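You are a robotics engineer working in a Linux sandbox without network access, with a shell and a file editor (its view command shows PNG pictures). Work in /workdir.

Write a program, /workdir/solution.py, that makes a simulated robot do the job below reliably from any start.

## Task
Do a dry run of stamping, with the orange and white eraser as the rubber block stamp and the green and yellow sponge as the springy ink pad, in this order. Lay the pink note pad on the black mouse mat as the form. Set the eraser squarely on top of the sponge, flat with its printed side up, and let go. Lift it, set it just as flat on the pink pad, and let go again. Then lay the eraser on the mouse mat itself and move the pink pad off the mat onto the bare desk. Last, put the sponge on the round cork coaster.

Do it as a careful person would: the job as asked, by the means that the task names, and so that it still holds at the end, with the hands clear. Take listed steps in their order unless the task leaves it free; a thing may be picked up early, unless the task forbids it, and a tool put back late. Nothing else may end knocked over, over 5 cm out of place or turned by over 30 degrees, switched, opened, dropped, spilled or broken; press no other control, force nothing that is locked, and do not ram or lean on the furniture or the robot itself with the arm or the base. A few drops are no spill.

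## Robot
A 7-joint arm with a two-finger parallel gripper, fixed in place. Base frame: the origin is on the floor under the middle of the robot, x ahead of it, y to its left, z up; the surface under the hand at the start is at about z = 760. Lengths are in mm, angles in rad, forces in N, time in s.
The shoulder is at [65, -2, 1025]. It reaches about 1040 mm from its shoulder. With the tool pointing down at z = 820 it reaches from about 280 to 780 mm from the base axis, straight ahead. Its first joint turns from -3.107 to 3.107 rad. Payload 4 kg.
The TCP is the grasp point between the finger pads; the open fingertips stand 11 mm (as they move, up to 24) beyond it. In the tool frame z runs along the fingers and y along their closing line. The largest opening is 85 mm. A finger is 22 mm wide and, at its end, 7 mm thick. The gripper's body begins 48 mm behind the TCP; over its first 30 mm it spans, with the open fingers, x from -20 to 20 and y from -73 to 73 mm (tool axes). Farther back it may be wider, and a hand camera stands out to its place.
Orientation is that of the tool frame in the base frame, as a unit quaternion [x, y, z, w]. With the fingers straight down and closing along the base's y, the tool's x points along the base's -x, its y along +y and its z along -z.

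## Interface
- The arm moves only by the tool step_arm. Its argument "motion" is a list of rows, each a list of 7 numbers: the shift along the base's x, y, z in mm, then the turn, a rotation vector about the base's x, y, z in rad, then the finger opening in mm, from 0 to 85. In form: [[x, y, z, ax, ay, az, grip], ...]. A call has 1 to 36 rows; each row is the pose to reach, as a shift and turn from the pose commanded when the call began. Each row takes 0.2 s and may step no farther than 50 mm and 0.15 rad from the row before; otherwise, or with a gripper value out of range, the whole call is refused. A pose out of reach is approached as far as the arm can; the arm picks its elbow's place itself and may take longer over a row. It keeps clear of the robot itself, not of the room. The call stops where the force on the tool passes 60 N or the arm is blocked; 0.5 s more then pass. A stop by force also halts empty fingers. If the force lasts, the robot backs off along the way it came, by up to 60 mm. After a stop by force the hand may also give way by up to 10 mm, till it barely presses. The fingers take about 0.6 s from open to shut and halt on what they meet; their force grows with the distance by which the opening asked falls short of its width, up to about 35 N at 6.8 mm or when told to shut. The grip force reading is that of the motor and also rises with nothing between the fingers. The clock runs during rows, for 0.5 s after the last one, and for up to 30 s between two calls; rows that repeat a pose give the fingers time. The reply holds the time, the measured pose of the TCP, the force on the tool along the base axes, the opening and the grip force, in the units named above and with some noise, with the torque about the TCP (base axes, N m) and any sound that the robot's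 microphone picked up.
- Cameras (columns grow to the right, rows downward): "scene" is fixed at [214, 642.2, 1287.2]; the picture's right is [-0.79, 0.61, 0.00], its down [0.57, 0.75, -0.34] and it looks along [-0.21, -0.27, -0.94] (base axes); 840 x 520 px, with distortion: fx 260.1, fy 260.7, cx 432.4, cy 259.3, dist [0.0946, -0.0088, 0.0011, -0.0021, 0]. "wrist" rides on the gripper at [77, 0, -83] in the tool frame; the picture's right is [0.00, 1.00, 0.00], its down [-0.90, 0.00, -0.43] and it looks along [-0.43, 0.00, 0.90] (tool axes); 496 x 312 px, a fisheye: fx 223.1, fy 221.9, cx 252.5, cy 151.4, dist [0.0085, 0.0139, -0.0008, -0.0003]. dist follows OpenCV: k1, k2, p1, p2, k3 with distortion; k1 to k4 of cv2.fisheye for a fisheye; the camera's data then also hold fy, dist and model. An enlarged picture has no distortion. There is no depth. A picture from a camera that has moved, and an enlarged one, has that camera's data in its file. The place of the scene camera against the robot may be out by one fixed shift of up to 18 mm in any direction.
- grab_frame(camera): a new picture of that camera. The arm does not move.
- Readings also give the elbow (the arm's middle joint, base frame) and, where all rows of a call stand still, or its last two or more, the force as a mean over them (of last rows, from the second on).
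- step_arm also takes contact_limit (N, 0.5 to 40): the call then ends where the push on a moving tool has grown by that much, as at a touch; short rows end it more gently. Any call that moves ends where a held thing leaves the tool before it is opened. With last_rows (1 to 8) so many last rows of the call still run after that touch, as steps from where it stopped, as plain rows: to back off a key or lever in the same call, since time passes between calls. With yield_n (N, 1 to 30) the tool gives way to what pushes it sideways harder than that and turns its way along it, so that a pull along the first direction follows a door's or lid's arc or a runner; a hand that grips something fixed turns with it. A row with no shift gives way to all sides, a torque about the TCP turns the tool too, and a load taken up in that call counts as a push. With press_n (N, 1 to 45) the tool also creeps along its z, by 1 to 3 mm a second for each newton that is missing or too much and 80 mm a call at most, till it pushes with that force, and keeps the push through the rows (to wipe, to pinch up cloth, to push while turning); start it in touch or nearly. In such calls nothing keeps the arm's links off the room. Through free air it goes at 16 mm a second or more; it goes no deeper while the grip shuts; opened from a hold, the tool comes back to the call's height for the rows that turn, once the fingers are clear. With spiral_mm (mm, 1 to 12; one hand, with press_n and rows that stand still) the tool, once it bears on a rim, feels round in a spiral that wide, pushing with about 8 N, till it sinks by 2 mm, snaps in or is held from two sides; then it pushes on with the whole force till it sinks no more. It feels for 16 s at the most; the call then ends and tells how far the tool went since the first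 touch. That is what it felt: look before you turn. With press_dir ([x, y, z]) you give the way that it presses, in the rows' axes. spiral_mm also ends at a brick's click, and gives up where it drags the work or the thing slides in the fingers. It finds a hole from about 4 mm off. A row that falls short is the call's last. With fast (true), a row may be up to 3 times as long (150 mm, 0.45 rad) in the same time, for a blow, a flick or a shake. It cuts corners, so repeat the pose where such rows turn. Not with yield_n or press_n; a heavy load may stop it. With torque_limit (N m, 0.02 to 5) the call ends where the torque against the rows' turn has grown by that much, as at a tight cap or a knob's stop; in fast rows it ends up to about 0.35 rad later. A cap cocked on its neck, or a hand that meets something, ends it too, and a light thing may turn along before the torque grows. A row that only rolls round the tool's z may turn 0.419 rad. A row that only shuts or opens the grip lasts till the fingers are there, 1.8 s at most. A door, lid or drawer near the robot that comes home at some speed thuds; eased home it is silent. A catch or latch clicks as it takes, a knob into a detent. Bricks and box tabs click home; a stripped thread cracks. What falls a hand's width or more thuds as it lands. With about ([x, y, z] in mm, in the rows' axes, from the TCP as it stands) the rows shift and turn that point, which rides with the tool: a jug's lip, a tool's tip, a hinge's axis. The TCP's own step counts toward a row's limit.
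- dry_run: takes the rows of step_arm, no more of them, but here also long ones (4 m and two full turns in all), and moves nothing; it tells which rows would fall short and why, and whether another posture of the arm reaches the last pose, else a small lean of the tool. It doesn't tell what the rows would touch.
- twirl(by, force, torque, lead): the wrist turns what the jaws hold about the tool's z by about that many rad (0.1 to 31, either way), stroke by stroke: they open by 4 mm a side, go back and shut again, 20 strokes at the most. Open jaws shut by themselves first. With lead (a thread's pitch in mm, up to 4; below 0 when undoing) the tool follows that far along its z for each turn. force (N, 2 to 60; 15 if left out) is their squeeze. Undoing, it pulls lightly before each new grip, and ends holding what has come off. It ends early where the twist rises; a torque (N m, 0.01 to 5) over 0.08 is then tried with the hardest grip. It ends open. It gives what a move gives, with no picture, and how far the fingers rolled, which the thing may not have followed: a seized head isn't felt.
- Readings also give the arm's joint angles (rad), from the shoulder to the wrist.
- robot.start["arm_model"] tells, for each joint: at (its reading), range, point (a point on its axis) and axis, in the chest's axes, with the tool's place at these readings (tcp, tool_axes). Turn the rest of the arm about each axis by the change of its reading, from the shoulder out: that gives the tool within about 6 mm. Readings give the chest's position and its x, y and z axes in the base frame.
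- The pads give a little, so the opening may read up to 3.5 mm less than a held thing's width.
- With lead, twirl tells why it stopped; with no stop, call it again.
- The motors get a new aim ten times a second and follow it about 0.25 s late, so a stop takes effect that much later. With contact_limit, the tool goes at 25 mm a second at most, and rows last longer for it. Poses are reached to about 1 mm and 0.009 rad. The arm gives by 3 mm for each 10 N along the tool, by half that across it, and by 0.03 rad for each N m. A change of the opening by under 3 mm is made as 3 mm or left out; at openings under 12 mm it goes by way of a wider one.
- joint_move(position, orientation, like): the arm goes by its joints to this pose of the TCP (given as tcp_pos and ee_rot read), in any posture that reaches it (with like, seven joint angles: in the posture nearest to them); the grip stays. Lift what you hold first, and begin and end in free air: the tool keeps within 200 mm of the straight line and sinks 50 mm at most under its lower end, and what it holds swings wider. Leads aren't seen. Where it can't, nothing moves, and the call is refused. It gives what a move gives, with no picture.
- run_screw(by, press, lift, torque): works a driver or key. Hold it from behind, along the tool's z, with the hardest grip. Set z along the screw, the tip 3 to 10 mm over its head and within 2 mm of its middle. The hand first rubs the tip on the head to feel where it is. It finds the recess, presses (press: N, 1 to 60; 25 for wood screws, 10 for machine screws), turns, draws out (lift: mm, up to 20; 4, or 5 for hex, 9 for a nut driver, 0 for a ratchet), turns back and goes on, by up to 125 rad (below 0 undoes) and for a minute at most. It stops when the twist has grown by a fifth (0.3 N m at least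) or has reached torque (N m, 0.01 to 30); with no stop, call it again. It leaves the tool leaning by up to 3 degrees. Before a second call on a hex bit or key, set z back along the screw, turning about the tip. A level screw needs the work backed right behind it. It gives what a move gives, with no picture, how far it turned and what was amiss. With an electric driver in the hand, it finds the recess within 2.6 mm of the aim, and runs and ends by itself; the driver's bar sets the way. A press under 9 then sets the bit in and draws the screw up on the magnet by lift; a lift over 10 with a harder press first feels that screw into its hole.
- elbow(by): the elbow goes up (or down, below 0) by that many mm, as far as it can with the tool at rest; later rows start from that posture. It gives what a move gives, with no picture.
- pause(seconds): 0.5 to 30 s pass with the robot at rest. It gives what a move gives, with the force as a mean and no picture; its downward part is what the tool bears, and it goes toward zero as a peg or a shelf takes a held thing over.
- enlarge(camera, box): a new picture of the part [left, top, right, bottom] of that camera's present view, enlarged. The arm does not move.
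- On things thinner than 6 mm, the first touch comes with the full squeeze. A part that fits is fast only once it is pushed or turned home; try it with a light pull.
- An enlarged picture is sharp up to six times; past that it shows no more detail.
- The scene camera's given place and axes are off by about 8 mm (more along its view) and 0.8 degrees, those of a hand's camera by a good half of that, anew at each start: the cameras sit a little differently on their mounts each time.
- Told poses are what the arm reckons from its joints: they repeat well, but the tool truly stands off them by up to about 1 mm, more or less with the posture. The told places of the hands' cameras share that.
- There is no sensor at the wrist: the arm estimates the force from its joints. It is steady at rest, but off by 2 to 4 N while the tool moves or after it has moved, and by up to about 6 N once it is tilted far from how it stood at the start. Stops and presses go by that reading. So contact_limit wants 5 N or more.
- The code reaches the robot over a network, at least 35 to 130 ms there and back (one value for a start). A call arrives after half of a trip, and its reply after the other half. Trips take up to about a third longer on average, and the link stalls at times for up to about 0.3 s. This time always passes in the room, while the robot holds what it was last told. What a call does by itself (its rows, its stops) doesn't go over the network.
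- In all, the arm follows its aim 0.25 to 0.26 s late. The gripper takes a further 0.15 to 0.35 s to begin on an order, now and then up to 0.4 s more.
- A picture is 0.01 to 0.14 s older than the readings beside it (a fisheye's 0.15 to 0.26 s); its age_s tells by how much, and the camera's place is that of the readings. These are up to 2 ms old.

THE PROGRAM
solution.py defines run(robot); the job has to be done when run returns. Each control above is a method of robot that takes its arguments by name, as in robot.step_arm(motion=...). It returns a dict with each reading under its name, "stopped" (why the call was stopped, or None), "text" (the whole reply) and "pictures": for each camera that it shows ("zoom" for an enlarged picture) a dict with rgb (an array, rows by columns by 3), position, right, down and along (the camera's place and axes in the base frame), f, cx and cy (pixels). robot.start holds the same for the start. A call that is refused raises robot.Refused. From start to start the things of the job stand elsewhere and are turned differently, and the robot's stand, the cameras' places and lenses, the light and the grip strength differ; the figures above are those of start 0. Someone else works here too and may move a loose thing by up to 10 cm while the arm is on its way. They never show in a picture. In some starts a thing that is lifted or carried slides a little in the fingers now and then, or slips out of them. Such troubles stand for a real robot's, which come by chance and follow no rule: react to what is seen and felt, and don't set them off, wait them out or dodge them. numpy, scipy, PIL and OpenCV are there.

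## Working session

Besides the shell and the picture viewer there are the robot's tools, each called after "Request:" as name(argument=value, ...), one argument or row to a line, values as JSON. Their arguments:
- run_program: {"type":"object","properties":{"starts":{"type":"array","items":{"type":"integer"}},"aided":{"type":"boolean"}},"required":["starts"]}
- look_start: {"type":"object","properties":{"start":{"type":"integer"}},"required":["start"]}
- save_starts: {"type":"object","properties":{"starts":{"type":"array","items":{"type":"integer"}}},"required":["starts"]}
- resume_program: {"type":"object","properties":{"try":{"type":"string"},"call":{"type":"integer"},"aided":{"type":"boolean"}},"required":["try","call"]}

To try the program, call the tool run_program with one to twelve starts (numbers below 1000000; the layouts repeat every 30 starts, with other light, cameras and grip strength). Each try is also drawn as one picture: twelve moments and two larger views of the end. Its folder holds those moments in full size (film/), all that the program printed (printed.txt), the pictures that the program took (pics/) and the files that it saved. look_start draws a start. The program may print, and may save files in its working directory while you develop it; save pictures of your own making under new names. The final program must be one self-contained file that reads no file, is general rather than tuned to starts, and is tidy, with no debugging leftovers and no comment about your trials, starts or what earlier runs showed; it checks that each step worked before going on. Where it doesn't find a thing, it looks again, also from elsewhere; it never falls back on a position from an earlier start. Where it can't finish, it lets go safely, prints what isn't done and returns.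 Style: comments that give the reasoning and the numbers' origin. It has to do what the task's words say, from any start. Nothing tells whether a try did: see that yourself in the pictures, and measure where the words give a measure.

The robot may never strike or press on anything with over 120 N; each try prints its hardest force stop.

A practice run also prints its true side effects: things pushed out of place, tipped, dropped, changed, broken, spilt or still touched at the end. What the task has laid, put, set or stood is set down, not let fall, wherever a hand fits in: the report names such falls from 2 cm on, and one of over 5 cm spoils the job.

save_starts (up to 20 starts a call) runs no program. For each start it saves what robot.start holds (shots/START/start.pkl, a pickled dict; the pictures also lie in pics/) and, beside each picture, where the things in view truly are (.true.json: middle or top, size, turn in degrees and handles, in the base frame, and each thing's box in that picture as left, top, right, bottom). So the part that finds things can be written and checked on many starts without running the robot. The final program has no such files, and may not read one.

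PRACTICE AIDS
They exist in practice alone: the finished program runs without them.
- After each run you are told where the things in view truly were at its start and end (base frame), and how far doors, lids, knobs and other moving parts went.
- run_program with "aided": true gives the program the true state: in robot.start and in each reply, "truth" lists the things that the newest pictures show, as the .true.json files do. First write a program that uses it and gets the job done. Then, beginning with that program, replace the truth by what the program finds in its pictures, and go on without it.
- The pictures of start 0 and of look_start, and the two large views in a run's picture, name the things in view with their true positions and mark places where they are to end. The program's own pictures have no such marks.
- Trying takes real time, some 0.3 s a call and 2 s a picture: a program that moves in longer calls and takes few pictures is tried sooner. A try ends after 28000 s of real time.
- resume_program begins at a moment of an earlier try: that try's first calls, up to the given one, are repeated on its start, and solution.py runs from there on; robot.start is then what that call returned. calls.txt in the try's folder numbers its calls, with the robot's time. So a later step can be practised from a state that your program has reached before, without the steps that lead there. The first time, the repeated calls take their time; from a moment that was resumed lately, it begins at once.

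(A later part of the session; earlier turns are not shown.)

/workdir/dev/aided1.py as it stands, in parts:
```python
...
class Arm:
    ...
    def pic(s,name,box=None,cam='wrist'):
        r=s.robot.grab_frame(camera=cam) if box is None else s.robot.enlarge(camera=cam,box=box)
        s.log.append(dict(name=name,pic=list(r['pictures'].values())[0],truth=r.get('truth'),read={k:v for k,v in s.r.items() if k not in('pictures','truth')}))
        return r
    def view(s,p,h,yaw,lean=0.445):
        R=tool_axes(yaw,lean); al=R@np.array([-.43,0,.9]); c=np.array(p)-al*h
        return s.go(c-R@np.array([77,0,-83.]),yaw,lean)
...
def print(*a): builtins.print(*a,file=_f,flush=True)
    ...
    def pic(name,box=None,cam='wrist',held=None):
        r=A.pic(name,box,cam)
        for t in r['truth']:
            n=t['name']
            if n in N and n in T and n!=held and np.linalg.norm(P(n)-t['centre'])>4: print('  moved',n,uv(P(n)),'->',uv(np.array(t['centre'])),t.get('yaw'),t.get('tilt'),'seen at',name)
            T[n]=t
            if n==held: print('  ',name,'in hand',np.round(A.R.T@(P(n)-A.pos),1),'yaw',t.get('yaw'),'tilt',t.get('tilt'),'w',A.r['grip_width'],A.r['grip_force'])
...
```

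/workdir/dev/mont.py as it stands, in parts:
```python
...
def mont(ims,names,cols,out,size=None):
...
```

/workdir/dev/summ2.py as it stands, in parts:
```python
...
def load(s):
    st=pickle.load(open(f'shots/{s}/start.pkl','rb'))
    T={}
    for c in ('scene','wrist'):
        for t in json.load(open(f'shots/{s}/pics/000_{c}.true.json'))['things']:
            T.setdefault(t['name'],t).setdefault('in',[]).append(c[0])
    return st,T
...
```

View /workdir/dev/v.png

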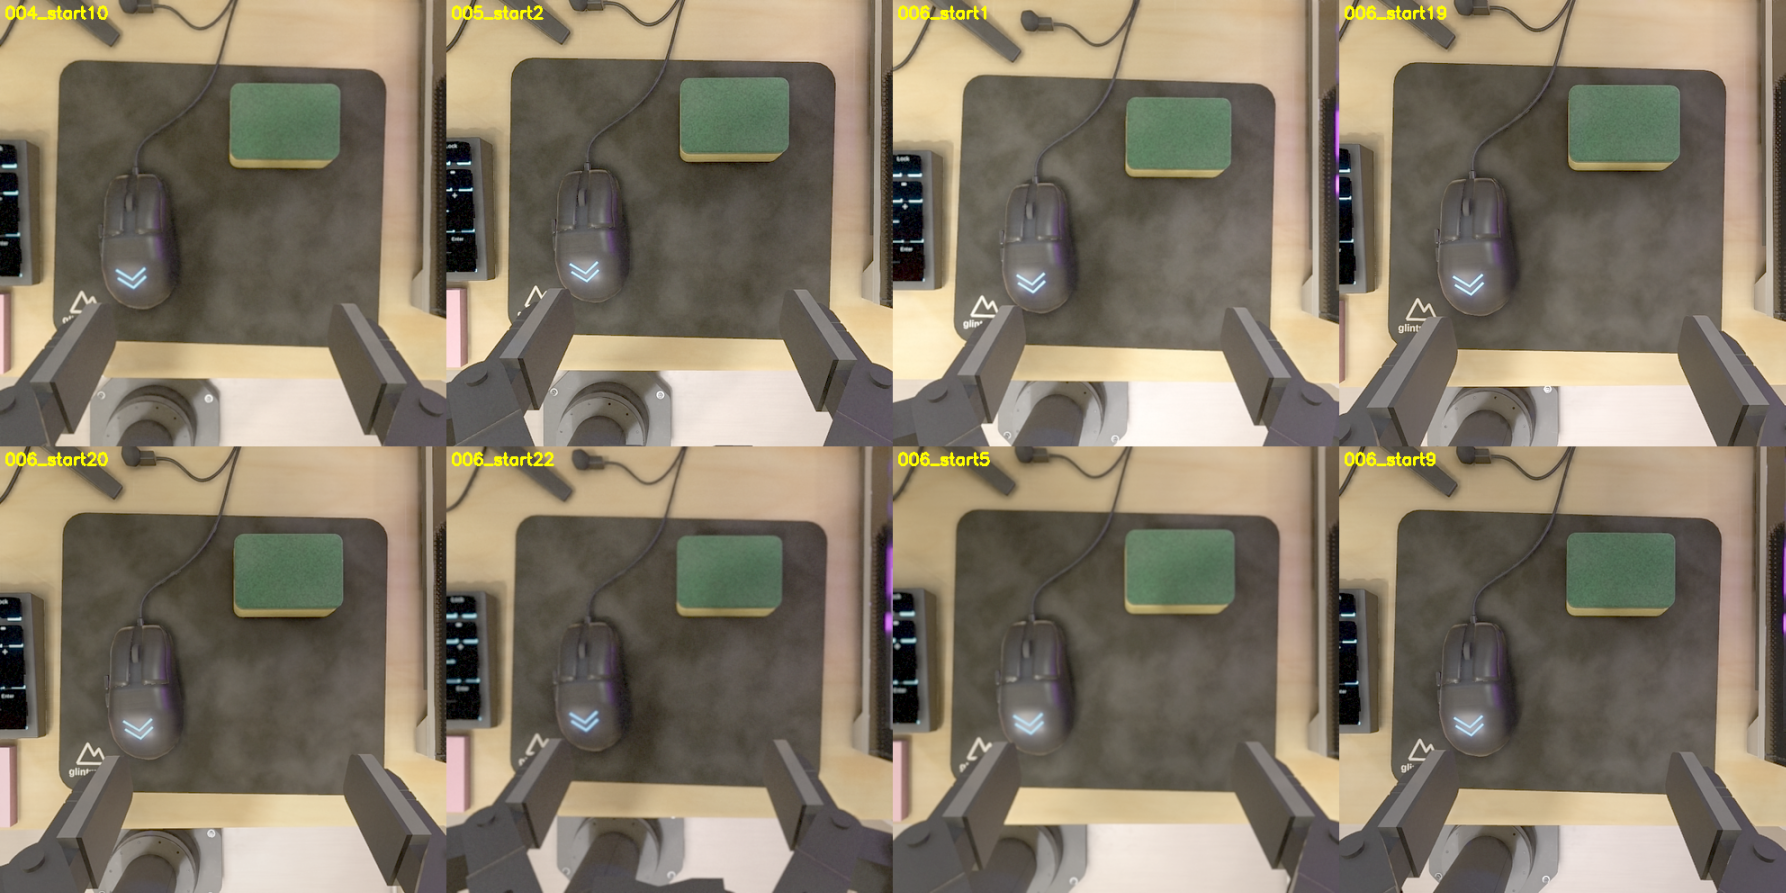

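```bash
cd /workdir
cat > dev/col.py <<'E'
import sys; sys.path.insert(0,'dev')
from summ2 import *
import matplotlib; matplotlib.use('Agg'); import matplotlib.pyplot as plt
E
python3 -c "import matplotlib" ; cat > dev/col.py <<'E'
import sys,glob; sys.path.insert(0,'dev')
from summ2 import *
def proj(p,P):
    d=(P-p['position'])@np.array([p['right'],p['down'],p['along']]).T
    if p.get('model')=='fisheye':
        r=np.hypot(d[:,0],d[:,1]); th=np.arctan2(r,d[:,2]); k=p['dist']; t=th*(1+k[0]*th**2+k[1]*th**4+k[2]*th**6+k[3]*th**8)
        return np.c_[p['cx']+p['f']*t*d[:,0]/r,p['cy']+p['fy']*t*d[:,1]/r]
    return d[:,:2]/d[:,2:]*p['f']+[p['cx'],p['cy']]
def samp(p,c,yaw,a,b,z,da=0):
    g=np.mgrid[-1:1:9j,-1:1:9j].reshape(2,-1).T*[a,b]+[da,0]; y=np.radians(yaw); R=np.array([[np.cos(y),-np.sin(y)],[np.sin(y),np.cos(y)]])
    P=np.c_[g@R.T+c[:2],np.full(len(g),z)]; q=proj(p,P).round().astype(int); h,w=p['rgb'].shape[:2]
    if (q<0).any() or (q[:,0]>=w).any() or (q[:,1]>=h).any(): return '      -       '
    v=np.median(p['rgb'][q[:,1],q[:,0]].astype(float)+2,0)
    return '%3d %5.2f %5.2f'%(v[1],np.log(v[0]/v[1]),np.log(v[2]/v[1]))
print('G, log R/G, log B/G:  pad | er- | er+ | sponge | coaster | wood | floor | mat')
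for s in range(30):
    st,T=load(s); p=st['pictures']['wrist']
    d=T['plywood desk']; a=np.radians(d['yaw']); U=np.array([np.cos(a),np.sin(a)]); V=np.array([-U[1],U[0]]); O=np.array(d['top'][:2])
    C=lambda n: np.array(T[n]['centre'])
    print('%2d'%s,' | '.join([samp(p,C('sticky notes'),T['sticky notes']['yaw'],25,25,770),samp(p,C('eraser'),T['eraser']['yaw'],6,3,772,-13),samp(p,C('eraser'),T['eraser']['yaw'],4,3,772,19),samp(p,C('sponge'),d['yaw'],30,18,795),samp(p,C('coaster'),0,25,25,766),samp(p,O-20*U-280*V,d['yaw'],25,8,760),samp(p,O-100*U-340*V,d['yaw'],60,15,760),samp(p,O+200*U-180*V,d['yaw'],50,40,763)]))
E
python3 dev/col.py
```

```text
G, log R/G, log B/G:  pad | er- | er+ | sponge | coaster | wood | floor | mat
 0 162  0.36  0.02 |  92  0.70 -1.06 | 201  0.07 -0.12 |  71 -0.15 -0.26 | 124  0.32 -0.53 | 113  0.20 -0.35 | 149  0.14 -0.06 |  34  0.11 -0.19
 1 198  0.26  0.03 | 111  0.66 -0.95 | 234  0.04 -0.12 |  64 -0.10 -0.23 | 147  0.29 -0.51 |  44  0.07 -0.12 | 115  0.11 -0.11 |  50  0.08 -0.15
 2 163  0.33  0.03 |       -        |       -        |  30  0.13 -0.27 |       -        | 162  0.22 -0.49 | 125  0.13 -0.12 |  25  0.15 -0.27
 3 143  0.33  0.07 |  90  0.62 -0.97 | 182  0.02 -0.10 |  69 -0.21 -0.19 | 123  0.26 -0.48 |  33  0.03 -0.13 | 141  0.09  0.00 |  34  0.06 -0.13
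 4 159  0.36  0.02 |  95  0.70 -1.19 | 185  0.06 -0.13 |  35  0.08 -0.34 |       -        | 163  0.23 -0.48 |       -        |  33  0.11 -0.28
 5 137  0.36  0.00 |       -        |       -        |  63 -0.36 -0.41 |       -        | 156  0.23 -0.50 |       -        |  33  0.09 -0.28
 6 139  0.29  0.12 |  88  0.62 -1.11 | 178  0.00 -0.08 |  32  0.00 -0.13 | 111  0.25 -0.45 | 127  0.19 -0.45 |  92  0.09 -0.04 |  27  0.00 -0.16
 7 163  0.34  0.04 |       -        |       -        |  57 -0.33 -0.41 |       -        | 166  0.25 -0.44 |       -        |  31  0.18 -0.18
 8 165  0.35  0.02 |       -        |       -        |  59 -0.36 -0.41 |       -        | 106  0.32 -0.59 |       -        |  37  0.13 -0.21
 9       -        |       -        |       -        |  57 -0.35 -0.33 |       -        |       -        |       -        |  36  0.11 -0.18
10 146  0.36 -0.01 |  93  0.69 -1.13 | 185  0.07 -0.17 |  74 -0.16 -0.28 | 118  0.32 -0.57 | 123  0.28 -0.58 |  71  0.14 -0.14 |  29  0.13 -0.28
11       -        |       -        |       -        |  63 -0.34 -0.36 |       -        |       -        |       -        |  35  0.13 -0.19
12 146  0.37 -0.02 |       -        |       -        |  52 -0.34 -0.45 |       -        | 133  0.26 -0.56 |       -        |  31  0.12 -0.30
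13       -        |       -        |       -        |  55 -0.25 -0.40 |       -        | 133  0.31 -0.55 |       -        |  34  0.19 -0.27
14       -        |       -        |       -        |  61 -0.56 -0.37 |       -        |       -        |       -        |  39  0.00 -0.14
15 171  0.30  0.06 |       -        |       -        |  50 -0.17 -0.33 |       -        | 151  0.19 -0.45 |       -        |  34  0.08 -0.19
16 184  0.32  0.04 |  92  0.69 -0.86 | 202  0.08 -0.13 |  32  0.20 -0.29 | 138  0.32 -0.51 | 154  0.27 -0.52 |  28  0.10 -0.07 |  41  0.12 -0.19
17 248  0.04  0.02 | 149  0.53 -1.07 | 257  0.00 -0.15 |  58  0.13 -0.28 |       -        | 222  0.15 -0.48 | 205  0.12 -0.15 |  53  0.11 -0.21
18       -        |       -        |       -        |  57 -0.35 -0.33 |       -        | 150  0.22 -0.44 |       -        |  26  0.11 -0.21
19 179  0.33  0.04 | 101  0.67 -1.00 | 221  0.06 -0.10 |  70 -0.22 -0.24 |       -        | 121  0.27 -0.53 | 127  0.18 -0.13 |  38  0.10 -0.20
20 171  0.28  0.02 |       -        |       -        |  54 -0.33 -0.43 |       -        | 150  0.23 -0.48 |       -        |  34  0.11 -0.27
21 138  0.34  0.06 |  85  0.68 -0.98 | 173  0.04 -0.10 |  56 -0.22 -0.20 |       -        | 102  0.28 -0.51 | 138  0.12 -0.02 |  22  0.13 -0.10
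22 156  0.36  0.06 |  99  0.69 -1.01 | 187  0.07 -0.13 |  76 -0.16 -0.25 | 123  0.33 -0.49 | 120  0.28 -0.54 |  99  0.18 -0.06 |  30  0.13 -0.18
23 129  0.29  0.07 |  83  0.59 -0.78 | 177 -0.02 -0.08 |  68 -0.27 -0.21 | 120  0.23 -0.47 | 155  0.16 -0.43 |  28  0.00  0.04 |  32  0.00 -0.17
24 127  0.33  0.04 |  85  0.64 -1.08 | 167  0.10 -0.17 |  20  0.14 -0.36 | 124  0.28 -0.52 |  25  0.04 -0.17 |  91  0.05 -0.14 |  32  0.06 -0.17
25 153  0.37  0.02 | 102  0.66 -0.86 | 191  0.12 -0.17 |       -        | 121  0.33 -0.55 | 137  0.26 -0.50 |  22  0.04 -0.05 |       -       
26 177  0.32  0.05 | 120  0.61 -0.96 | 153  0.41 -0.40 |  74 -0.28 -0.28 |       -        | 116  0.27 -0.53 |  91  0.19 -0.25 |  44  0.11 -0.17
27 151  0.33  0.06 |  94  0.66 -1.02 | 137  0.15 -0.28 |  60 -0.29 -0.33 |       -        | 155  0.21 -0.44 |       -        |  23  0.12 -0.19
28 164  0.34  0.03 | 112  0.67 -1.00 | 205  0.05 -0.14 |  64 -0.27 -0.35 |       -        | 147  0.23 -0.52 | 103  0.17 -0.15 |  34  0.08 -0.27
29 150  0.33  0.08 |  58  0.67 -0.56 | 124  0.04 -0.12 |       -        | 117  0.29 -0.47 | 132  0.23 -0.45 |  23  0.00  0.08 |  26  0.11 -0.21Traceback (most recent call last):
  File "<string>", line 1, in <module>
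    import matplotlib
ModuleNotFoundError: No module named 'matplotlib'
```

```bash
cd /workdir
cat > dev/vis.py <<'E'
import cv2
import numpy as np
from scipy import ndimage
from scipy.optimize import least_squares
from scipy.spatial.transform import Rotation as Rot

class View:
    def __init__(self, pic, mount=np.zeros(6)):
        self.rgb = pic["rgb"].astype(np.float32)
        self.f, self.centre = pic["f"], np.array([pic["cx"], pic["cy"]])
        self.told_pos = np.array(pic["position"])
        self.told_axes = np.column_stack([pic["right"], pic["down"], pic["along"]])
        self.mount(mount)
        logs = np.log(cv2.GaussianBlur(self.rgb, (0, 0), 1.0) + 2)
        self.light = np.exp(logs[..., 1])
        self.red, self.blue = logs[..., 0] - logs[..., 1], logs[..., 2] - logs[..., 1]

    def mount(self, error):
        self.pos = self.told_pos + self.told_axes @ error[:3]
        self.axes = self.told_axes @ Rot.from_rotvec(error[3:]).as_matrix()

    def project(self, points):
        d = (points - self.pos) @ self.axes
        return d[..., :2] / np.maximum(d[..., 2:], 1.0) * self.f + self.centre

    def onto(self, pixels, z):
        d = np.concatenate([(pixels - self.centre) / self.f, np.ones_like(pixels[..., :1])], -1) @ self.axes.T
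        return self.pos + d * ((z - self.pos[2]) / np.minimum(d[..., 2:], -1e-3))

def pink(v): return (v.red + v.blue > 0.22) & (v.red > 0.17) & (v.red < 0.6) & (v.blue > -0.12) & (v.blue < 0.25) & (v.light > 30)
def orange(v): return (v.red > 0.47) & (v.red < 1.1) & (v.blue < -0.5) & (v.light > 14)
def green(v): return (v.red < -0.13) & (v.blue < -0.13) & (v.red>-0.9)

def outline(view, blob):
    c = max(cv2.findContours(blob.astype(np.uint8), cv2.RETR_EXTERNAL, cv2.CHAIN_APPROX_NONE)[0], key=len)[:, 0].astype(float)
    t = np.roll(c, -4, 0) - np.roll(c, 4, 0)
    n = t[:, ::-1] * [1, -1] / np.maximum(np.linalg.norm(t, axis=1, keepdims=True), 1e-6)
    keep = ((c > 4) & (c < np.array(blob.shape[::-1]) - 5)).all(1)
    c, n = c[keep], n[keep]
    step = max(1, len(c) // 150); c, n = c[::step], n[::step]
    s = np.arange(-4, 4.01, 0.25)
    at = (c[:, None] + s[None, :, None] * n[:, None]).astype(np.float32)
    prof = cv2.remap(view.rgb, at[..., 0], at[..., 1], cv2.INTER_LINEAR)
    g = np.linalg.norm(ndimage.gaussian_filter1d(prof, 3, axis=1, order=1, mode="nearest"), axis=2)
    return c + s[g.argmax(1), None] * n

def block(size, centre=(0, 0, 0), r=0.0):
    a = np.radians(np.arange(0, 91, 22.5)) if r else np.zeros(1)
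    q = np.array(size[:2]) / 2 - r + r * np.column_stack([np.cos(a), np.sin(a)])
    return np.array([[sx * x, sy * y, sz * size[2] / 2] for x, y in q for sx in (-1, 1) for sy in (-1, 1) for sz in (-1, 1)]) + centre

def outside(view, corners, pts):
    q = view.project(corners)
    h = q[cv2.convexHull(q.astype(np.float32), returnPoints=False)[:, 0]]
    e = np.roll(h, -1, 0) - h
    n = e[:, ::-1] * [1, -1] / np.maximum(np.linalg.norm(e, axis=1, keepdims=True), 1e-9)
    return (pts @ n.T - (h * n).sum(1)).max(1)
E
cat > dev/t1.py <<'E'
import sys,glob,pickle; sys.path.insert(0,'dev')
from vis import *
def blob_at(v,mask,P):
    n,lab,st,ce=cv2.connectedComponentsWithStats(cv2.morphologyEx(mask.astype(np.uint8),cv2.MORPH_OPEN,np.ones((3,3))))
    q=v.project(P); k=1+np.argmax(st[1:,4]/(30+np.linalg.norm(ce[1:]-q,axis=1))); return lab==k
def Rz(a): return Rot.from_euler('z',a).as_matrix()
M={}
for d in sorted(glob.glob('runs/00[5-6]*')):
    L=pickle.load(open(d+'/log.pkl','rb'))
    C=[l for l in L if l['name'].startswith('cal')]
    T={t['name']:t for t in C[0]['truth']}['sticky notes']; P=np.array(T['centre'])
    V=[View(l['pic']) for l in C]; O=[outline(v,blob_at(v,pink(v),P)) for v in V]
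    B=block((76,76,10))
    def res(x):
        out=[]
        for v,o in zip(V,O):
            v.mount(x[:6]*[1,1,1,.002,.002,.002]); out.append(outside(v,B@Rz(x[9]/100).T+x[6:9],o)/np.sqrt(len(o))*3)
        return np.concatenate(out+[x[:6]/5])
    r=least_squares(res,np.r_[np.zeros(6),P,np.radians(T['yaw'])*100],loss='soft_l1',f_scale=0.3)
    m=r.x[:6]*[1,1,1,.002,.002,.002]; M[d]=m
    print(d,np.round(m[:3],1),np.round(np.degrees(m[3:]),2),'pad err',np.round(r.x[6:9]-P,1),round(np.degrees(r.x[9]/100)-T['yaw'],1),[round(float(np.sqrt(np.mean(outside(v,B@Rz(r.x[9]/100).T+r.x[6:9],o)**2))),2) for v,o in zip(V,O)])
    # measure sleeve / green layer
    for l in L:
        v=View(l['pic'],m); TT={t['name']:t for t in l['truth']}
        if l['name']=='hover eraser' and d[-1] in '25':
            e=TT['eraser']; P=np.array(e['centre']); o=outline(v,blob_at(v,orange(v),P)); w=(v.onto(o,P[2]+6)-P)@Rz(np.radians(e['yaw']))
            print('   sleeve',np.percentile(w[:,0],[4,96]).round(1),np.percentile(w[:,1],[8,92]).round(1))
        if l['name']=='hover sponge':
            e=TT['sponge']; P=np.array(e['centre']); o=outline(v,blob_at(v,green(v),P)); c=np.array(e['corners']); a=c[0]-c[1]; w=(v.onto(o,795)-P)@Rz(np.arctan2(a[1],a[0]))
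            print('   green',np.percentile(w[:,0],[4,96]).round(1),np.percentile(w[:,1],[8,92]).round(1),'diag',np.percentile(np.abs(w[:,0])+np.abs(w[:,1]),98).round(1))
pickle.dump(M,open('dev/mounts.pkl','wb'))
E
python3 dev/t1.py
```

```text
runs/005_start2 [-2.1  3.2 -3.5] [-0.62  0.18 -0.05] pad err [ 0.7 -0.1  1.8] 0.0 [0.28, 0.53, 0.56, 1.16]
   sleeve [-30.5   8.3] [-10.9  12.2]
   sleeve [-31.7   8.2] [-10.1  13.1]
   sleeve [-31.2   7.6] [-11.3  11.7]
   green [-48.8  48.1] [-32.7  33.8] diag 76.5
runs/006_start1 [ 3.3 -5.7 -8.5] [-0.09 -0.94  0.01] pad err [ 0.5  2.1 -0.4] -0.2 [15.19, 1.99, 8.59, 41.44]
runs/006_start19 [-0.6  0.1  5.7] [1.23 0.42 0.25] pad err [-0.3 -0.3  0.2] -0.0 [0.57, 47.3, 1.41, 24.08]
runs/006_start20 [-3.6 -0.7  1. ] [0.38 0.11 0.02] pad err [ 1.  -0.4  0.3] 0.4 [0.28, 7.08, 0.6, 11.2]
   green [-48.   47.8] [-32.7  33. ] diag 75.6
runs/006_start22 [  2.5   0.6 -16. ] [-0.61  0.03  0.01] pad err [-0.3 -0.4  4.2] -0.4 [0.24, 0.44, 0.43, 1.67]
   sleeve [-31.9   6.9] [-12.9  10.4]
   sleeve [-30.5   8.1] [-11.3  12.3]
   sleeve [-30.5   8.1] [-12.   11.2]
runs/006_start5 [ 0.   2.1 -1. ] [ 0.21 -0.31 -0.02] pad err [ 0.4 -0.3  2. ] 0.0 [0.41, 0.33, 0.62, 2.06]
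   sleeve [-30.7   7.8] [-11.2  11.8]
   sleeve [-30.4   8.1] [-11.1  12.2]
   sleeve [-30.2   8.2] [-10.4  12.4]
   green [-49.3  47.6] [-33.4  33.1] diag 77.1
runs/006_start9 [ 1.2 -3.9  4.4] [-0.82  0.2  -0.12] pad err [-0.3 -0.5 -4.1] -0.2 [0.4, 0.6, 1.72, 1.44]
   green [-45.8  47.2] [-31.7  31.9] diag 73.6
```

```bash
cd /workdir; cat > dev/t2.py <<'E'
import sys,glob,pickle; sys.path.insert(0,'dev')
from vis import *; from mont import mont
ims=[];n=[]
for d,k in [('006_start1',0),('006_start1',3),('006_start19',1),('006_start19',3),('006_start20',3),('006_start5',3),('006_start9',2),('006_start22',3)]:
    L=pickle.load(open('runs/'+d+'/log.pkl','rb')); l=[l for l in L if l['name']=='cal%d'%k][0]; v=View(l['pic']); im=l['pic']['rgb'].copy()
    cs=cv2.findContours(pink(v).astype(np.uint8),cv2.RETR_LIST,cv2.CHAIN_APPROX_NONE)[0]; cv2.drawContours(im,cs,-1,(0,255,0),1); ims.append(im); n.append(d)
    print(d,k,im[250,250],np.round([v.red[250,250],v.blue[250,250]],2))
mont(ims,n,4,'dev/v.png',0.8)
E
python3 dev/t2.py
```

```text
006_start1 0 [250 203 210] [0.21 0.03]
006_start1 3 [239 197 201] [0.19 0.02]
006_start19 1 [255 214 223] [0.17 0.04]
006_start19 3 [255 196 202] [0.26 0.03]
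006_start20 3 [219 165 166] [0.28 0.  ]
006_start5 3 [208 148 148] [0.34 0.  ]
006_start9 2 [199 139 147] [0.35 0.05]
006_start22 3 [207 145 150] [0.35 0.04]
```

View /workdir/dev/v.png

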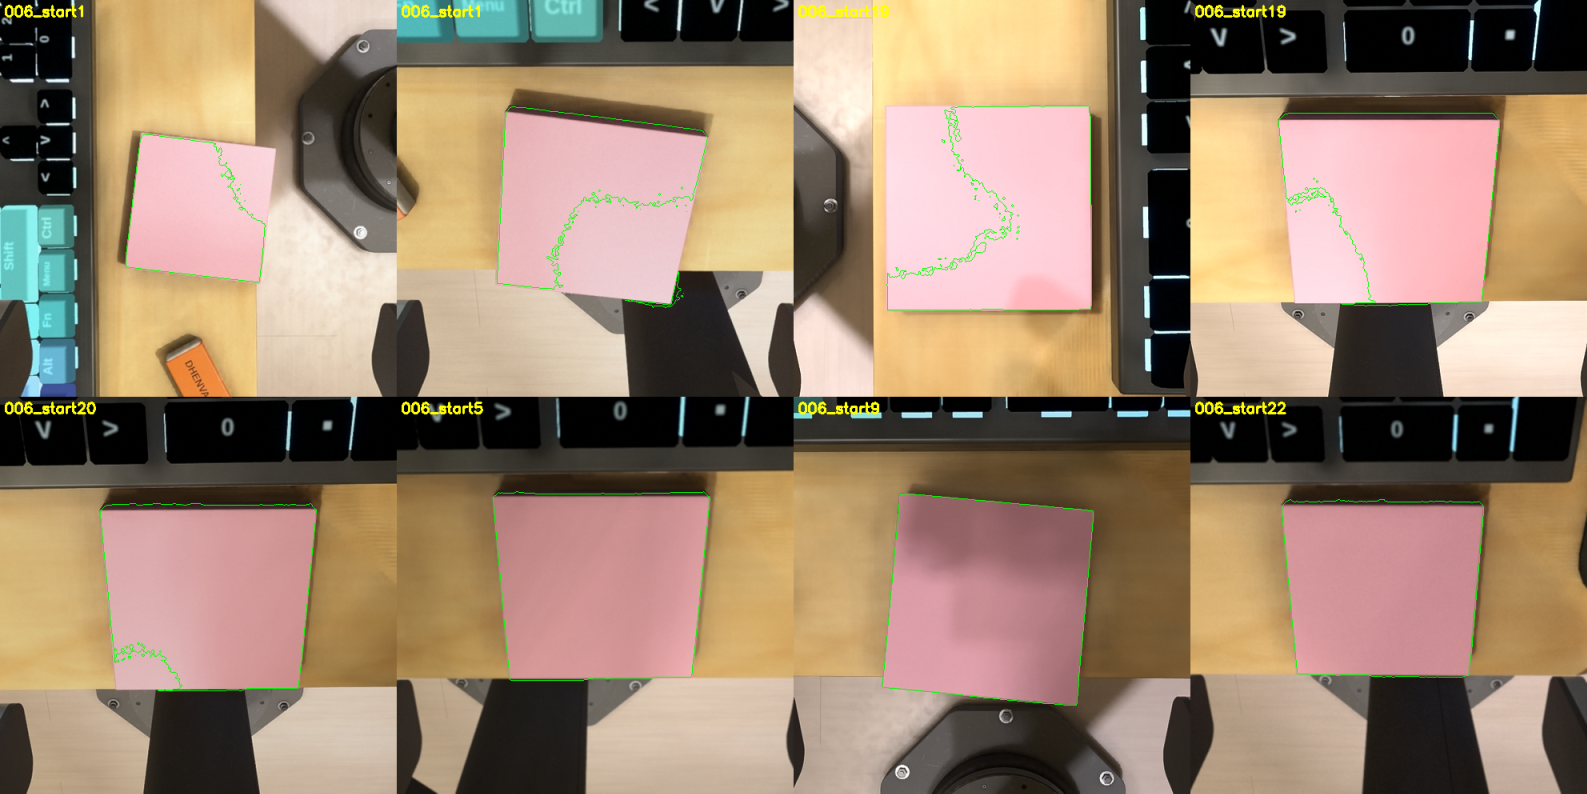

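```bash
cd /workdir
cat > dev/vis.py <<'E'
from collections import namedtuple
import cv2
import numpy as np
from scipy import ndimage
from scipy.optimize import least_squares
from scipy.spatial.transform import Rotation as Rot

UP = np.array([0.0, 0.0, 1.0])
def wrap(a, period=2*np.pi): return (a + period/2) % period - period/2
def spin(yaw): return Rot.from_rotvec(yaw * UP).as_matrix()

class Pose(namedtuple("Pose", "pos axes")):
    def apply(self, points): return self.pos + points @ self.axes.T
    def then(self, other): return Pose(self.apply(other.pos), self.axes @ other.axes)
    def inverse(self): return Pose(-self.pos @ self.axes, self.axes.T)
    @property
    def yaw(self): return np.arctan2(self.axes[1, 0], self.axes[0, 0])
    @property
    def tilt(self): return np.arccos(np.clip(self.axes[2, 2], -1, 1))

class View:
    def __init__(self, pic, mount=np.zeros(6)):
        self.rgb = pic["rgb"].astype(np.float32)
        self.f, self.centre = pic["f"], np.array([pic["cx"], pic["cy"]])
        self.told = Pose(np.array(pic["position"]), np.column_stack([pic["right"], pic["down"], pic["along"]]))
        self.correct(mount)
        self.r, self.g, self.b = cv2.split(cv2.GaussianBlur(self.rgb, (0, 0), 1.0) + 2)
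        self.red, self.blue = np.log(self.r / self.g), np.log(self.b / self.g)

    def correct(self, mount):
        self.pos, self.axes = self.told.then(Pose(mount[:3], Rot.from_rotvec(mount[3:]).as_matrix()))

    def project(self, points):
        d = (points - self.pos) @ self.axes
        return d[..., :2] / np.maximum(d[..., 2:], 1.0) * self.f + self.centre

    def onto(self, pixels, z):
        d = np.concatenate([(pixels - self.centre) / self.f, np.ones(pixels.shape[:-1] + (1,))], -1) @ self.axes.T
        return self.pos + d * ((z - self.pos[2]) / np.minimum(d[..., 2:], -1e-3))

    def sample(self, image, points):
        at = self.project(points).astype(np.float32)
        return cv2.remap(image.astype(np.float32), at[..., 0], at[..., 1], cv2.INTER_LINEAR, borderValue=(np.nan,)*3)

def pink(v):
    dr, db = v.r - v.g, v.b - v.g
    return (dr + db > np.minimum(26, 0.28*v.g)) & (db > -0.25 * dr) & (db < 0.9 * dr) & (v.red < 0.65) & (v.g > 35)
def orange(v): return (v.red > 0.45) & (v.red < 1.1) & (v.blue < -0.45) & (v.g > 14)
def green(v): return (v.red < -0.13) & (v.blue < -0.13) & (v.red > -0.9)

class Thing:
    def __init__(self, name, size, colour, face=None, shift=0.0, corner=0.0):
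        self.name, self.size, self.colour = name, np.array(size, float), colour
        self.face = np.array(face or size[:2], float)
        self.middle = np.array([shift, 0, size[2] / 2])
        pts, normals = [], []
        for axis in (0, 1):
            for sign in (-1, 1):
                n, t = sign * np.eye(3)[axis], np.eye(3)[1 - axis]
                half = self.face[1 - axis] / 2 - corner - 2
                for a in np.linspace(-half, half, 16):
                    pts.append(self.middle + n * self.face[axis] / 2 + a * t); normals.append(n)
        self.rim, self.normals = np.array(pts), np.array(normals)

PAD = Thing("pad", (76, 76, 10), pink)
ERASER = Thing("eraser", (62, 22, 12), orange, face=(38, 22.4), shift=-11)
SPONGE = Thing("sponge", (96, 66, 32), green, corner=7)

def find_edges(view, thing, pose, reach):
    pixel = np.linalg.norm(pose.pos - view.pos) / view.f
    s = np.arange(-reach - 4*pixel, reach + 4*pixel, pixel / 3)
    lines = pose.apply(thing.rim[:, None] + s[:, None] * thing.normals[:, None])
    slope = np.linalg.norm(ndimage.gaussian_filter1d(view.sample(view.rgb, lines), 2.5, axis=1, order=1, mode="nearest"), axis=2)
    inside = np.roll(view.sample(thing.colour(view), lines), 9, axis=1) > 0.5
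    peak = inside & (slope >= np.roll(slope, 1, 1)) & (slope > np.roll(slope, -1, 1)) & (np.abs(s) < reach + pixel) & (slope > 0.6)
    strength = np.where(peak, slope, 0)
    k = (strength > 0.5 * strength.max(1, keepdims=True)).argmax(1)
    return view.project(lines[np.arange(len(k)), k]), peak.any(1)

def misfit(view, thing, pose, pixels):
    """mm outside of rim"""
    origin = (view.pos - pose.pos) @ pose.axes
    rays = np.column_stack([(pixels - view.centre) / view.f, np.ones(len(pixels))]) @ view.axes.T @ pose.axes
    hits = origin + rays * ((thing.middle[2] - origin[2]) / rays[:, 2:])
    return ((hits - thing.rim) * thing.normals).sum(1)

def track(view, thing, guess, z_sd=3.0, tilt_sd=0.005):
    sd = np.array([20, 20, z_sd, tilt_sd, tilt_sd, 0.3])
    posed = lambda x: Pose(guess.pos + x[:3] * sd[:3], Rot.from_rotvec(x[3:] * sd[3:]).as_matrix() @ guess.axes)
    x = np.zeros(6)
    for reach in (1.5 + 0.06 * thing.face[1], 0.8 + 0.03 * thing.face[1], 1.2):
        pixels, seen = find_edges(view, thing, posed(x), reach)
        def residuals(x):
            m = misfit(view, thing, posed(x), pixels)[seen]
            return np.r_[m / np.sqrt(1 + np.abs(m) / (0.25 * reach)) , 0.4 * x]
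        x = least_squares(residuals, x, method="lm").x
    pose = posed(x)
    good = seen & (np.abs(misfit(view, thing, pose, pixels)) < 0.4 + np.linalg.norm(pose.pos - view.pos) / view.f)
    return pose, good, pixels

def blobs(view, thing, z):
    mask = cv2.morphologyEx(thing.colour(view).astype(np.uint8), cv2.MORPH_OPEN, np.ones((3, 3)))
    for c in cv2.findContours(mask, cv2.RETR_EXTERNAL, cv2.CHAIN_APPROX_SIMPLE)[0]:
        if cv2.contourArea(c) < 25: continue
        (x, y), (a, b), deg = cv2.minAreaRect(view.onto(c[:, 0].astype(float), z)[:, :2].astype(np.float32))
        yield np.array([x, y, z]), np.array([max(a, b), min(a, b)]), np.radians(deg + (90 if b > a else 0))

def detect(view, thing, floor, z_sd=3.0):
    best = None
    for top, sides, yaw in blobs(view, thing, floor + thing.size[2]):
        if (np.abs(np.log(np.maximum(sides,1) / thing.face)) > 0.45).any(): continue
        if thing.middle[0]:
            ends = Pose(top, spin(yaw)).apply(np.array([[[s*x, y, 0] for x in np.linspace(23,36,5) for y in (-5,0,5)] for s in (1,-1)],float))
            w = np.nan_to_num(view.sample(np.minimum(view.b, view.g) * (np.abs(view.red-0.05)<0.17)*(view.blue>-0.3), ends)).mean(1)
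            if w[1] > w[0]: yaw += np.pi
        pose, good, _ = track(view, thing, Pose(top - spin(yaw) @ thing.middle, spin(yaw)), z_sd)
        if best is None or good.mean() > best[1]: best = pose, good.mean()
    return best
E
cat > dev/t1.py <<'E'
import sys,glob,pickle,time; sys.path.insert(0,'dev')
from vis import *
M={}; E={}
def tpose(t):
    if 'corners' in t:
        c=np.array(t['corners']); a=c[0]-c[1]; return Pose(np.array(t['centre']),spin(np.arctan2(a[1],a[0])))
    return Pose(np.array(t['centre']),spin(np.radians(t['yaw'])))
for d in sorted(glob.glob('runs/00[5-6]*')):
    L=pickle.load(open(d+'/log.pkl','rb'))
    C=[l for l in L if l['name'].startswith('cal')]
    T=tpose({t['name']:t for t in C[0]['truth']}['sticky notes'])
    V=[View(l['pic']) for l in C]; O=[]
    for v in V:
        p,g=detect(v,PAD,760,8); p=Pose(p.pos,spin(T.yaw+wrap(p.yaw-T.yaw,np.pi/2))); O.append(track(v,PAD,p,8,0.02))
    for zsd in (10,0.1):
      def res(x):
        out=[]
        for v,(p,g,px) in zip(V,O):
            v.correct(x[:6]*[1,1,1,.002,.002,.002]); out.append(misfit(v,PAD,Pose(x[6:9],spin(x[9]/100)),px)[g]/2)
        return np.concatenate(out+[x[:6]/5,[(x[8]-765)/zsd]])
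      r=least_squares(res,np.r_[np.zeros(6),O[0][0].pos,T.yaw*100])
      m=r.x[:6]*[1,1,1,.002,.002,.002]; M[d]=m
      print(d[5:],np.round(m[:3],1),np.round(np.degrees(m[3:]),2),'pad err',np.round(r.x[6:9]-T.pos,1),round(np.degrees(r.x[9]/100-T.yaw),1),[round(o[1].mean(),2).item() for o in O],round(2*np.std(r.fun),2))
    for l in L:
        v=View(l['pic'],m); TT={t['name']:t for t in l['truth']}
        w=l['name'].split(' ',1)
        if len(w)<2: continue
        th={'sticky notes':PAD,'eraser':ERASER,'sponge':SPONGE}[w[1]]
        if w[1] not in TT: continue
        t=tpose(TT[w[1]])
        if np.linalg.norm(t.pos-l['read']['tcp_pos'])>(150 if w[0] in('hover','after') else 40): continue
        b=detect(v,th,t.pos[2]-th.size[2]/2+2,10)
        if b is None: print('   none',l['name']); continue
        E.setdefault((w[1],w[0] in('hover','after')),[]).append([*((b[0].pos-t.pos)@t.axes),np.degrees(wrap(b[0].yaw-t.yaw,{PAD:np.pi/2,ERASER:2*np.pi,SPONGE:np.pi}[th])),b[1]])
np.set_printoptions(precision=2,suppress=True)
for k,e in E.items(): e=np.array(e); print(k,len(e),'mean',e.mean(0),'sd',e.std(0),'max',np.abs(e).max(0)[:4],'minsup',e[:,4].min().round(2))
pickle.dump(M,open('dev/mounts.pkl','wb'))
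E
python3 dev/t1.py
```

```text
005_start2 [-1.6  4.2 -1.8] [-0.37  0.08 -0.01] pad err [ 0.7 -0.2  0.6] 0.0 [1.0, 1.0, 1.0, 1.0] 0.22
005_start2 [-1.9  3.9 -1.2] [-0.43  0.13 -0.02] pad err [ 0.7 -0.2  0. ] 0.0 [1.0, 1.0, 1.0, 1.0] 0.23
006_start1 [ 1.4 -5.5 -6. ] [-0.08 -0.51 -0.  ] pad err [ 0.   1.8 -1.4] -0.4 [1.0, 1.0, 1.0, 1.0] 0.36
006_start1 [ 2.  -4.9 -7.4] [ 0.07 -0.64 -0.01] pad err [ 0.2  1.8 -0. ] -0.4 [1.0, 1.0, 1.0, 1.0] 0.4
006_start19 [-0.2 -0.9  7.4] [0.99 0.32 0.04] pad err [-0.4 -0.2 -0.4] 0.2 [1.0, 1.0, 1.0, 1.0] 0.43
006_start19 [-0.1 -0.7  7. ] [1.03 0.28 0.04] pad err [-0.3 -0.2 -0. ] 0.2 [1.0, 1.0, 1.0, 1.0] 0.43
006_start20 [-3.  -0.4  2.8] [ 0.46 -0.01  0.03] pad err [ 1.  -0.4 -1. ] 0.4 [1.0, 1.0, 1.0, 1.0] 0.23
006_start20 [-2.7  0.   1.8] [ 0.55 -0.09  0.02] pad err [ 1.1 -0.4 -0. ] 0.4 [1.0, 1.0, 1.0, 1.0] 0.26
006_start22 [  2.4   1.8 -12.2] [-0.31  0.06 -0.03] pad err [-0.4 -0.5  1.2] -0.4 [1.0, 1.0, 1.0, 1.0] 0.37
006_start22 [  1.9   1.2 -11. ] [-0.44  0.17 -0.01] pad err [-0.5 -0.4  0. ] -0.4 [1.0, 1.0, 1.0, 1.0] 0.4
006_start5 [-0.3  2.2  3.1] [ 0.24 -0.23 -0.01] pad err [ 0.4 -0.3 -1.6] 0.1 [1.0, 1.0, 1.0, 1.0] 0.21
006_start5 [0.3 3.  1.5] [ 0.4  -0.37  0.01] pad err [ 0.6 -0.3 -0. ] 0.1 [1.0, 1.0, 1.0, 1.0] 0.29
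006_start9 [ 1.9 -2.2  3.4] [-0.4   0.07 -0.01] pad err [-0.2 -0.6 -3.6] -0.3 [1.0, 1.0, 1.0, 1.0] 0.4
006_start9 [ 3.3 -0.5 -0.3] [-0.05 -0.26 -0.05] pad err [ 0.2 -0.5 -0. ] -0.2 [1.0, 1.0, 1.0, 1.0] 0.61
('sticky notes', True) 23 mean [ 0.39  0.42  0.66 -0.14  0.99] sd [0.92 0.62 0.43 0.34 0.03] max [3.33 2.01 1.4  0.89] minsup 0.88
('sticky notes', False) 32 mean [ 1.3   0.34  0.9  -0.06  0.88] sd [4.45 1.3  0.99 0.38 0.16] max [14.32  4.91  4.97  1.04] minsup 0.45
('eraser', True) 36 mean [ 0.49  0.12  0.49 -0.16  0.99] sd [0.63 0.92 1.47 0.41 0.03] max [2.35 2.   4.7  0.94] minsup 0.89
('eraser', False) 50 mean [ 0.24  0.65  0.36 -0.03  0.94] sd [0.69 0.85 1.02 0.46 0.05] max [1.71 2.16 4.35 1.21] minsup 0.78
('sponge', True) 8 mean [-0.19 -0.24 -2.99 22.4   0.98] sd [ 0.68  0.47  1.41 59.38  0.03] max [ 1.3   1.26  5.44 89.9 ] minsup 0.92
('sponge', False) 11 mean [-0.92  1.23 -2.75 23.88  0.47] sd [ 2.54  2.09  5.11 66.9   0.06] max [ 4.76  4.14 12.1  89.96] minsup 0.34
```

```bash
cd /workdir
python3 - <<'E'
s=open('dev/t1.py').read()
s=s.replace("a=c[0]-c[1]; return","a=c[0]-c[1]; a=a if np.hypot(*a[:2])>75 else c[1]-c[2]; return")
s=s.replace("      print(d[5:]","      if zsd<1: print(d[5:]")
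s=s.replace("v.correct(x[:6]*[1,1,1,.002,.002,.002]);","v.correct(x[:6]*[1,1,1,.002,.002,.002]); v.f=v.__dict__.setdefault('f0',v.f)*(1+x[10]*FS);")
s=s.replace("[(x[8]-765)/zsd]]","[(x[8]-765)/zsd,x[10]]]").replace("T.yaw*100])","T.yaw*100,0])").replace("M={};","FS=float(sys.argv[1]); M={};").replace("round(2*np.std(r.fun),2))","round(2*np.std(r.fun),2),'f',round(r.x[10]*FS*100,2))")
s=s.replace("v=View(l['pic'],m);","v=View(l['pic'],m); v.f*=1+r.x[10]*FS;")
s=s.replace("        E.setdefault","        if th is ERASER and abs(b[0].pos[2]-t.pos[2])>2.2: print('   ',l['name'],np.round(b[0].pos-t.pos,1),b[1],TT[w[1]]['tilt'])\n        E.setdefault")
open('dev/t1.py','w').write(s)
E
python3 dev/t1.py 0.00001 | grep -v "^00"; python3 dev/t1.py 0.01
```

```text
    after eraser [1.1 1.6 3.3] 0.984375 0
    hover eraser [1.5 0.5 2.9] 1.0 0
    after eraser [ 0.6 -0.9  4.7] 1.0 0
    short eraser [-0.4 -0.5  4.3] 1.0 2
    after eraser [ 0.4 -1.1  2.7] 1.0 0
('sticky notes', True) 23 mean [ 0.39  0.42  0.65 -0.14  0.99] sd [0.92 0.62 0.43 0.34 0.03] max [3.33 2.01 1.4  0.89] minsup 0.88
('sticky notes', False) 32 mean [ 1.3   0.31  0.89 -0.06  0.89] sd [4.45 1.3  0.99 0.37 0.16] max [14.32  4.95  4.98  1.04] minsup 0.45
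('eraser', True) 36 mean [ 0.49  0.12  0.49 -0.16  0.99] sd [0.63 0.92 1.47 0.41 0.03] max [2.35 2.   4.7  0.94] minsup 0.89
('eraser', False) 50 mean [ 0.24  0.65  0.36 -0.03  0.94] sd [0.69 0.86 1.03 0.49 0.05] max [1.71 2.16 4.35 1.21] minsup 0.8
('sponge', True) 8 mean [-0.41  0.03 -2.98 -0.    0.98] sd [0.46 0.63 1.41 0.38 0.03] max [1.24 1.32 5.44 0.63] minsup 0.92
('sponge', False) 11 mean [ 1.07  0.85 -2.76 -0.38  0.47] sd [1.86 2.78 5.19 0.82 0.06] max [ 4.12  4.66 12.47  1.44] minsup 0.34
005_start2 [-1.9  3.9 -1.3] [-0.43  0.13 -0.02] pad err [ 0.7 -0.2  0. ] 0.0 [1.0, 1.0, 1.0, 1.0] 0.23 f 0.01
    after eraser [1.1 1.6 3.3] 0.984375 0
    hover eraser [1.5 0.5 2.9] 1.0 0
    after eraser [ 0.6 -0.9  4.7] 1.0 0
006_start1 [ 2.  -4.9 -6.2] [ 0.06 -0.63 -0.01] pad err [ 0.2  1.8 -0. ] -0.4 [1.0, 1.0, 1.0, 1.0] 0.39 f -0.58
    short eraser [-0.4 -0.5  3.8] 1.0 2
006_start19 [-0.  -0.6  6.1] [1.03 0.28 0.04] pad err [-0.3 -0.2 -0. ] 0.2 [1.0, 1.0, 1.0, 1.0] 0.43 f 0.44
006_start20 [-2.7  0.   2.1] [ 0.55 -0.09  0.02] pad err [ 1.1 -0.4 -0. ] 0.4 [1.0, 1.0, 1.0, 1.0] 0.26 f -0.11
    after eraser [ 0.4 -1.1  2.7] 1.0 0
006_start22 [ 1.9  1.2 -9.5] [-0.45  0.17 -0.01] pad err [-0.5 -0.4  0. ] -0.4 [1.0, 1.0, 1.0, 1.0] 0.39 f -0.68
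    short eraser [ 1.4 -0.4 -2.3] 0.9375 0
    over eraser [ 0.8  0.1 -2.4] 0.84375 0
006_start5 [0.3 3.  1.3] [ 0.41 -0.37  0.01] pad err [ 0.6 -0.3 -0. ] 0.1 [1.0, 1.0, 1.0, 1.0] 0.29 f 0.1
006_start9 [ 3.2 -0.5  0.3] [-0.05 -0.25 -0.05] pad err [ 0.2 -0.5 -0. ] -0.2 [1.0, 1.0, 1.0, 1.0] 0.6 f -0.29
('sticky notes', True) 23 mean [ 0.39  0.42  0.65 -0.14  0.99] sd [0.91 0.62 0.43 0.34 0.03] max [3.29 2.   1.35 0.89] minsup 0.88
('sticky notes', False) 32 mean [ 1.27  0.28  0.76 -0.07  0.89] sd [4.46 1.31 1.09 0.35 0.15] max [14.34  4.88  4.87  0.9 ] minsup 0.5
('eraser', True) 36 mean [ 0.49  0.12  0.53 -0.16  0.99] sd [0.63 0.92 1.45 0.4  0.03] max [2.35 2.03 4.7  0.95] minsup 0.89
('eraser', False) 50 mean [ 0.24  0.65  0.15 -0.03  0.94] sd [0.69 0.86 1.1  0.48 0.05] max [1.71 2.15 3.85 1.23] minsup 0.83
('sponge', True) 8 mean [-0.42  0.03 -2.98 -0.    0.98] sd [0.46 0.62 1.43 0.38 0.03] max [1.24 1.31 5.46 0.65] minsup 0.92
('sponge', False) 11 mean [ 1.05  0.98 -2.79 -0.28  0.47] sd [1.8  2.83 5.06 0.68 0.06] max [ 4.11  4.71 12.22  1.33] minsup 0.33
```

```bash
cd /workdir
cat > dev/t3.py <<'E'
import sys,glob,pickle; sys.path.insert(0,'dev')
from vis import *; from mont import mont
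M=pickle.load(open('dev/mounts.pkl','rb'))
ims=[];n=[]
def rough(v,s):
    lg=np.log(v.rgb[...,1]+8); hf=np.abs(cv2.GaussianBlur(lg,(0,0),s)-cv2.GaussianBlur(lg,(0,0),s*2.5)); return hf
for d in ['runs/005_start2','runs/006_start20','runs/006_start5','runs/006_start9']:
    L=pickle.load(open(d+'/log.pkl','rb')); T={}
    for l in L[:3]: T.update({t['name']:t for t in l['truth']})
    a=np.radians(T['plywood desk']['yaw']); F=Pose(np.array(T['plywood desk']['top']),spin(a))
    for name,(u0,u1,v0,v1) in [('overL',(-700,-300,-330,150)),('matz',(-60,340,-330,150)),('coz',(-700,-300,-330,150)),('short sponge',(-700,-300,-330,150))]:
        ls=[l for l in L if l['name']==name]
        if not ls: continue
        v=View(ls[0]['pic'],M[d]); g=np.stack(np.meshgrid(np.arange(u0,u1,1.),np.arange(v1,v0,-1.),[3.]),-1)[:,:,0]
        o=np.nan_to_num(v.sample(v.rgb,F.apply(g)))
        lg=np.log(o[...,1]+8); hf=np.abs(cv2.GaussianBlur(lg,(0,0),.8)-cv2.GaussianBlur(lg,(0,0),2.5))
        med=cv2.medianBlur(np.clip(hf*4000,0,255).astype(np.uint8),15)
        if name=='matz':
            s=cv2.GaussianBlur(o,(0,0),2)+2; bl=np.log(s[...,2]/s[...,1]); gr=np.hypot(*np.gradient(cv2.GaussianBlur(lg,(0,0),1.2)))
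            ims.append(np.clip(np.dstack([gr*4000,bl*0,(bl+0.3)*600]),0,255).astype(np.uint8)); print(d,'mat blue',np.percentile(bl[280:390,190:340],[1,50,99]).round(2),'grad',np.percentile(gr[280:390,190:340],[50,99,99.9]).round(3),'mouse',np.percentile(bl[260:370,105:145],[10,50,90]).round(2))
        else:
            c=F.inverse().apply(np.array(T['coaster']['centre'])); i,j=int(v1-c[1]),int(c[0]-u0)
            print(d,name,'cork',np.percentile(med[i-25:i+25,j-25:j+25],[5,50,95])/4000,'wood',np.percentile(med[415:435,170:260],[50,95])/4000)
            ims.append(np.dstack([med,o[...,1].astype(np.uint8)//2,med*0]))
        n.append(name)
mont(ims,n,8,'dev/v.png',0.55)
# monitor corners by triangulating hand-picked nothing: project desk-frame box in scene pictures
from summ2 import load
ims=[]
for s in (10,11,5,22):
    st,T=load(s); p=st['pictures']['scene']; a=np.radians(T['plywood desk']['yaw']); F=Pose(np.array(T['plywood desk']['top']),spin(a))
    R=np.array([p['right'],p['down'],p['along']]); K=np.array([[p['f'],0,p['cx']],[0,p['fy'],p['cy']],[0,0,1]])
    P=F.apply(np.array([[-500,65,175],[105,65,175],[105,65,530],[-500,65,530.]]))
    q=cv2.projectPoints((P-p['position'])@R.T,np.zeros(3),np.zeros(3),K,np.array(p['dist']))[0][:,0]
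    im=p['rgb'].copy(); cv2.polylines(im,[q.round().astype(np.int32)],True,(255,255,0),1); ims.append(im)
mont(ims,range(4),2,'dev/v2.png',0.8)
E
python3 dev/t3.py
```

```text
runs/005_start2 overL cork [0.02175   0.0265    0.0342625] wood [0.00275 0.0035 ]
runs/005_start2 mat blue [-0.34 -0.23 -0.11] grad [0.015 0.063 0.224] mouse [-0.12 -0.04  0.11]
runs/005_start2 coz cork [0.0347375 0.04275   0.0532625] wood [0. 0.]
runs/006_start20 overL cork [0.0175  0.02375 0.03275] wood [0.002 0.003]
runs/006_start20 mat blue [-0.36 -0.24 -0.14] grad [0.013 0.046 0.183] mouse [-0.14 -0.06  0.09]
runs/006_start20 coz cork [0.03225 0.03975 0.04925] wood [0. 0.]
runs/006_start20 short sponge cork [0.03025 0.0395  0.05525] wood [0. 0.]
runs/006_start5 overL cork [0.009 0.012 0.017] wood [0.00175 0.00225]
runs/006_start5 mat blue [-0.31 -0.22 -0.12] grad [0.012 0.05  0.182] mouse [-0.13 -0.05  0.1 ]
runs/006_start5 coz cork [0.03    0.03625 0.04625] wood [0. 0.]
runs/006_start5 short sponge cork [0.02475   0.0325    0.0415125] wood [0. 0.]
runs/006_start9 overL cork [0.01825 0.024   0.03175] wood [0.00225 0.00325]
runs/006_start9 mat blue [-0.28 -0.17 -0.06] grad [0.013 0.069 0.203] mouse [-0.08  0.01  0.17]
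runs/006_start9 coz cork [0.034   0.04175 0.05125] wood [0.0015  0.06375]
runs/006_start9 short sponge cork [0.03275 0.04325 0.06   ] wood [0.0225  0.06075]
```

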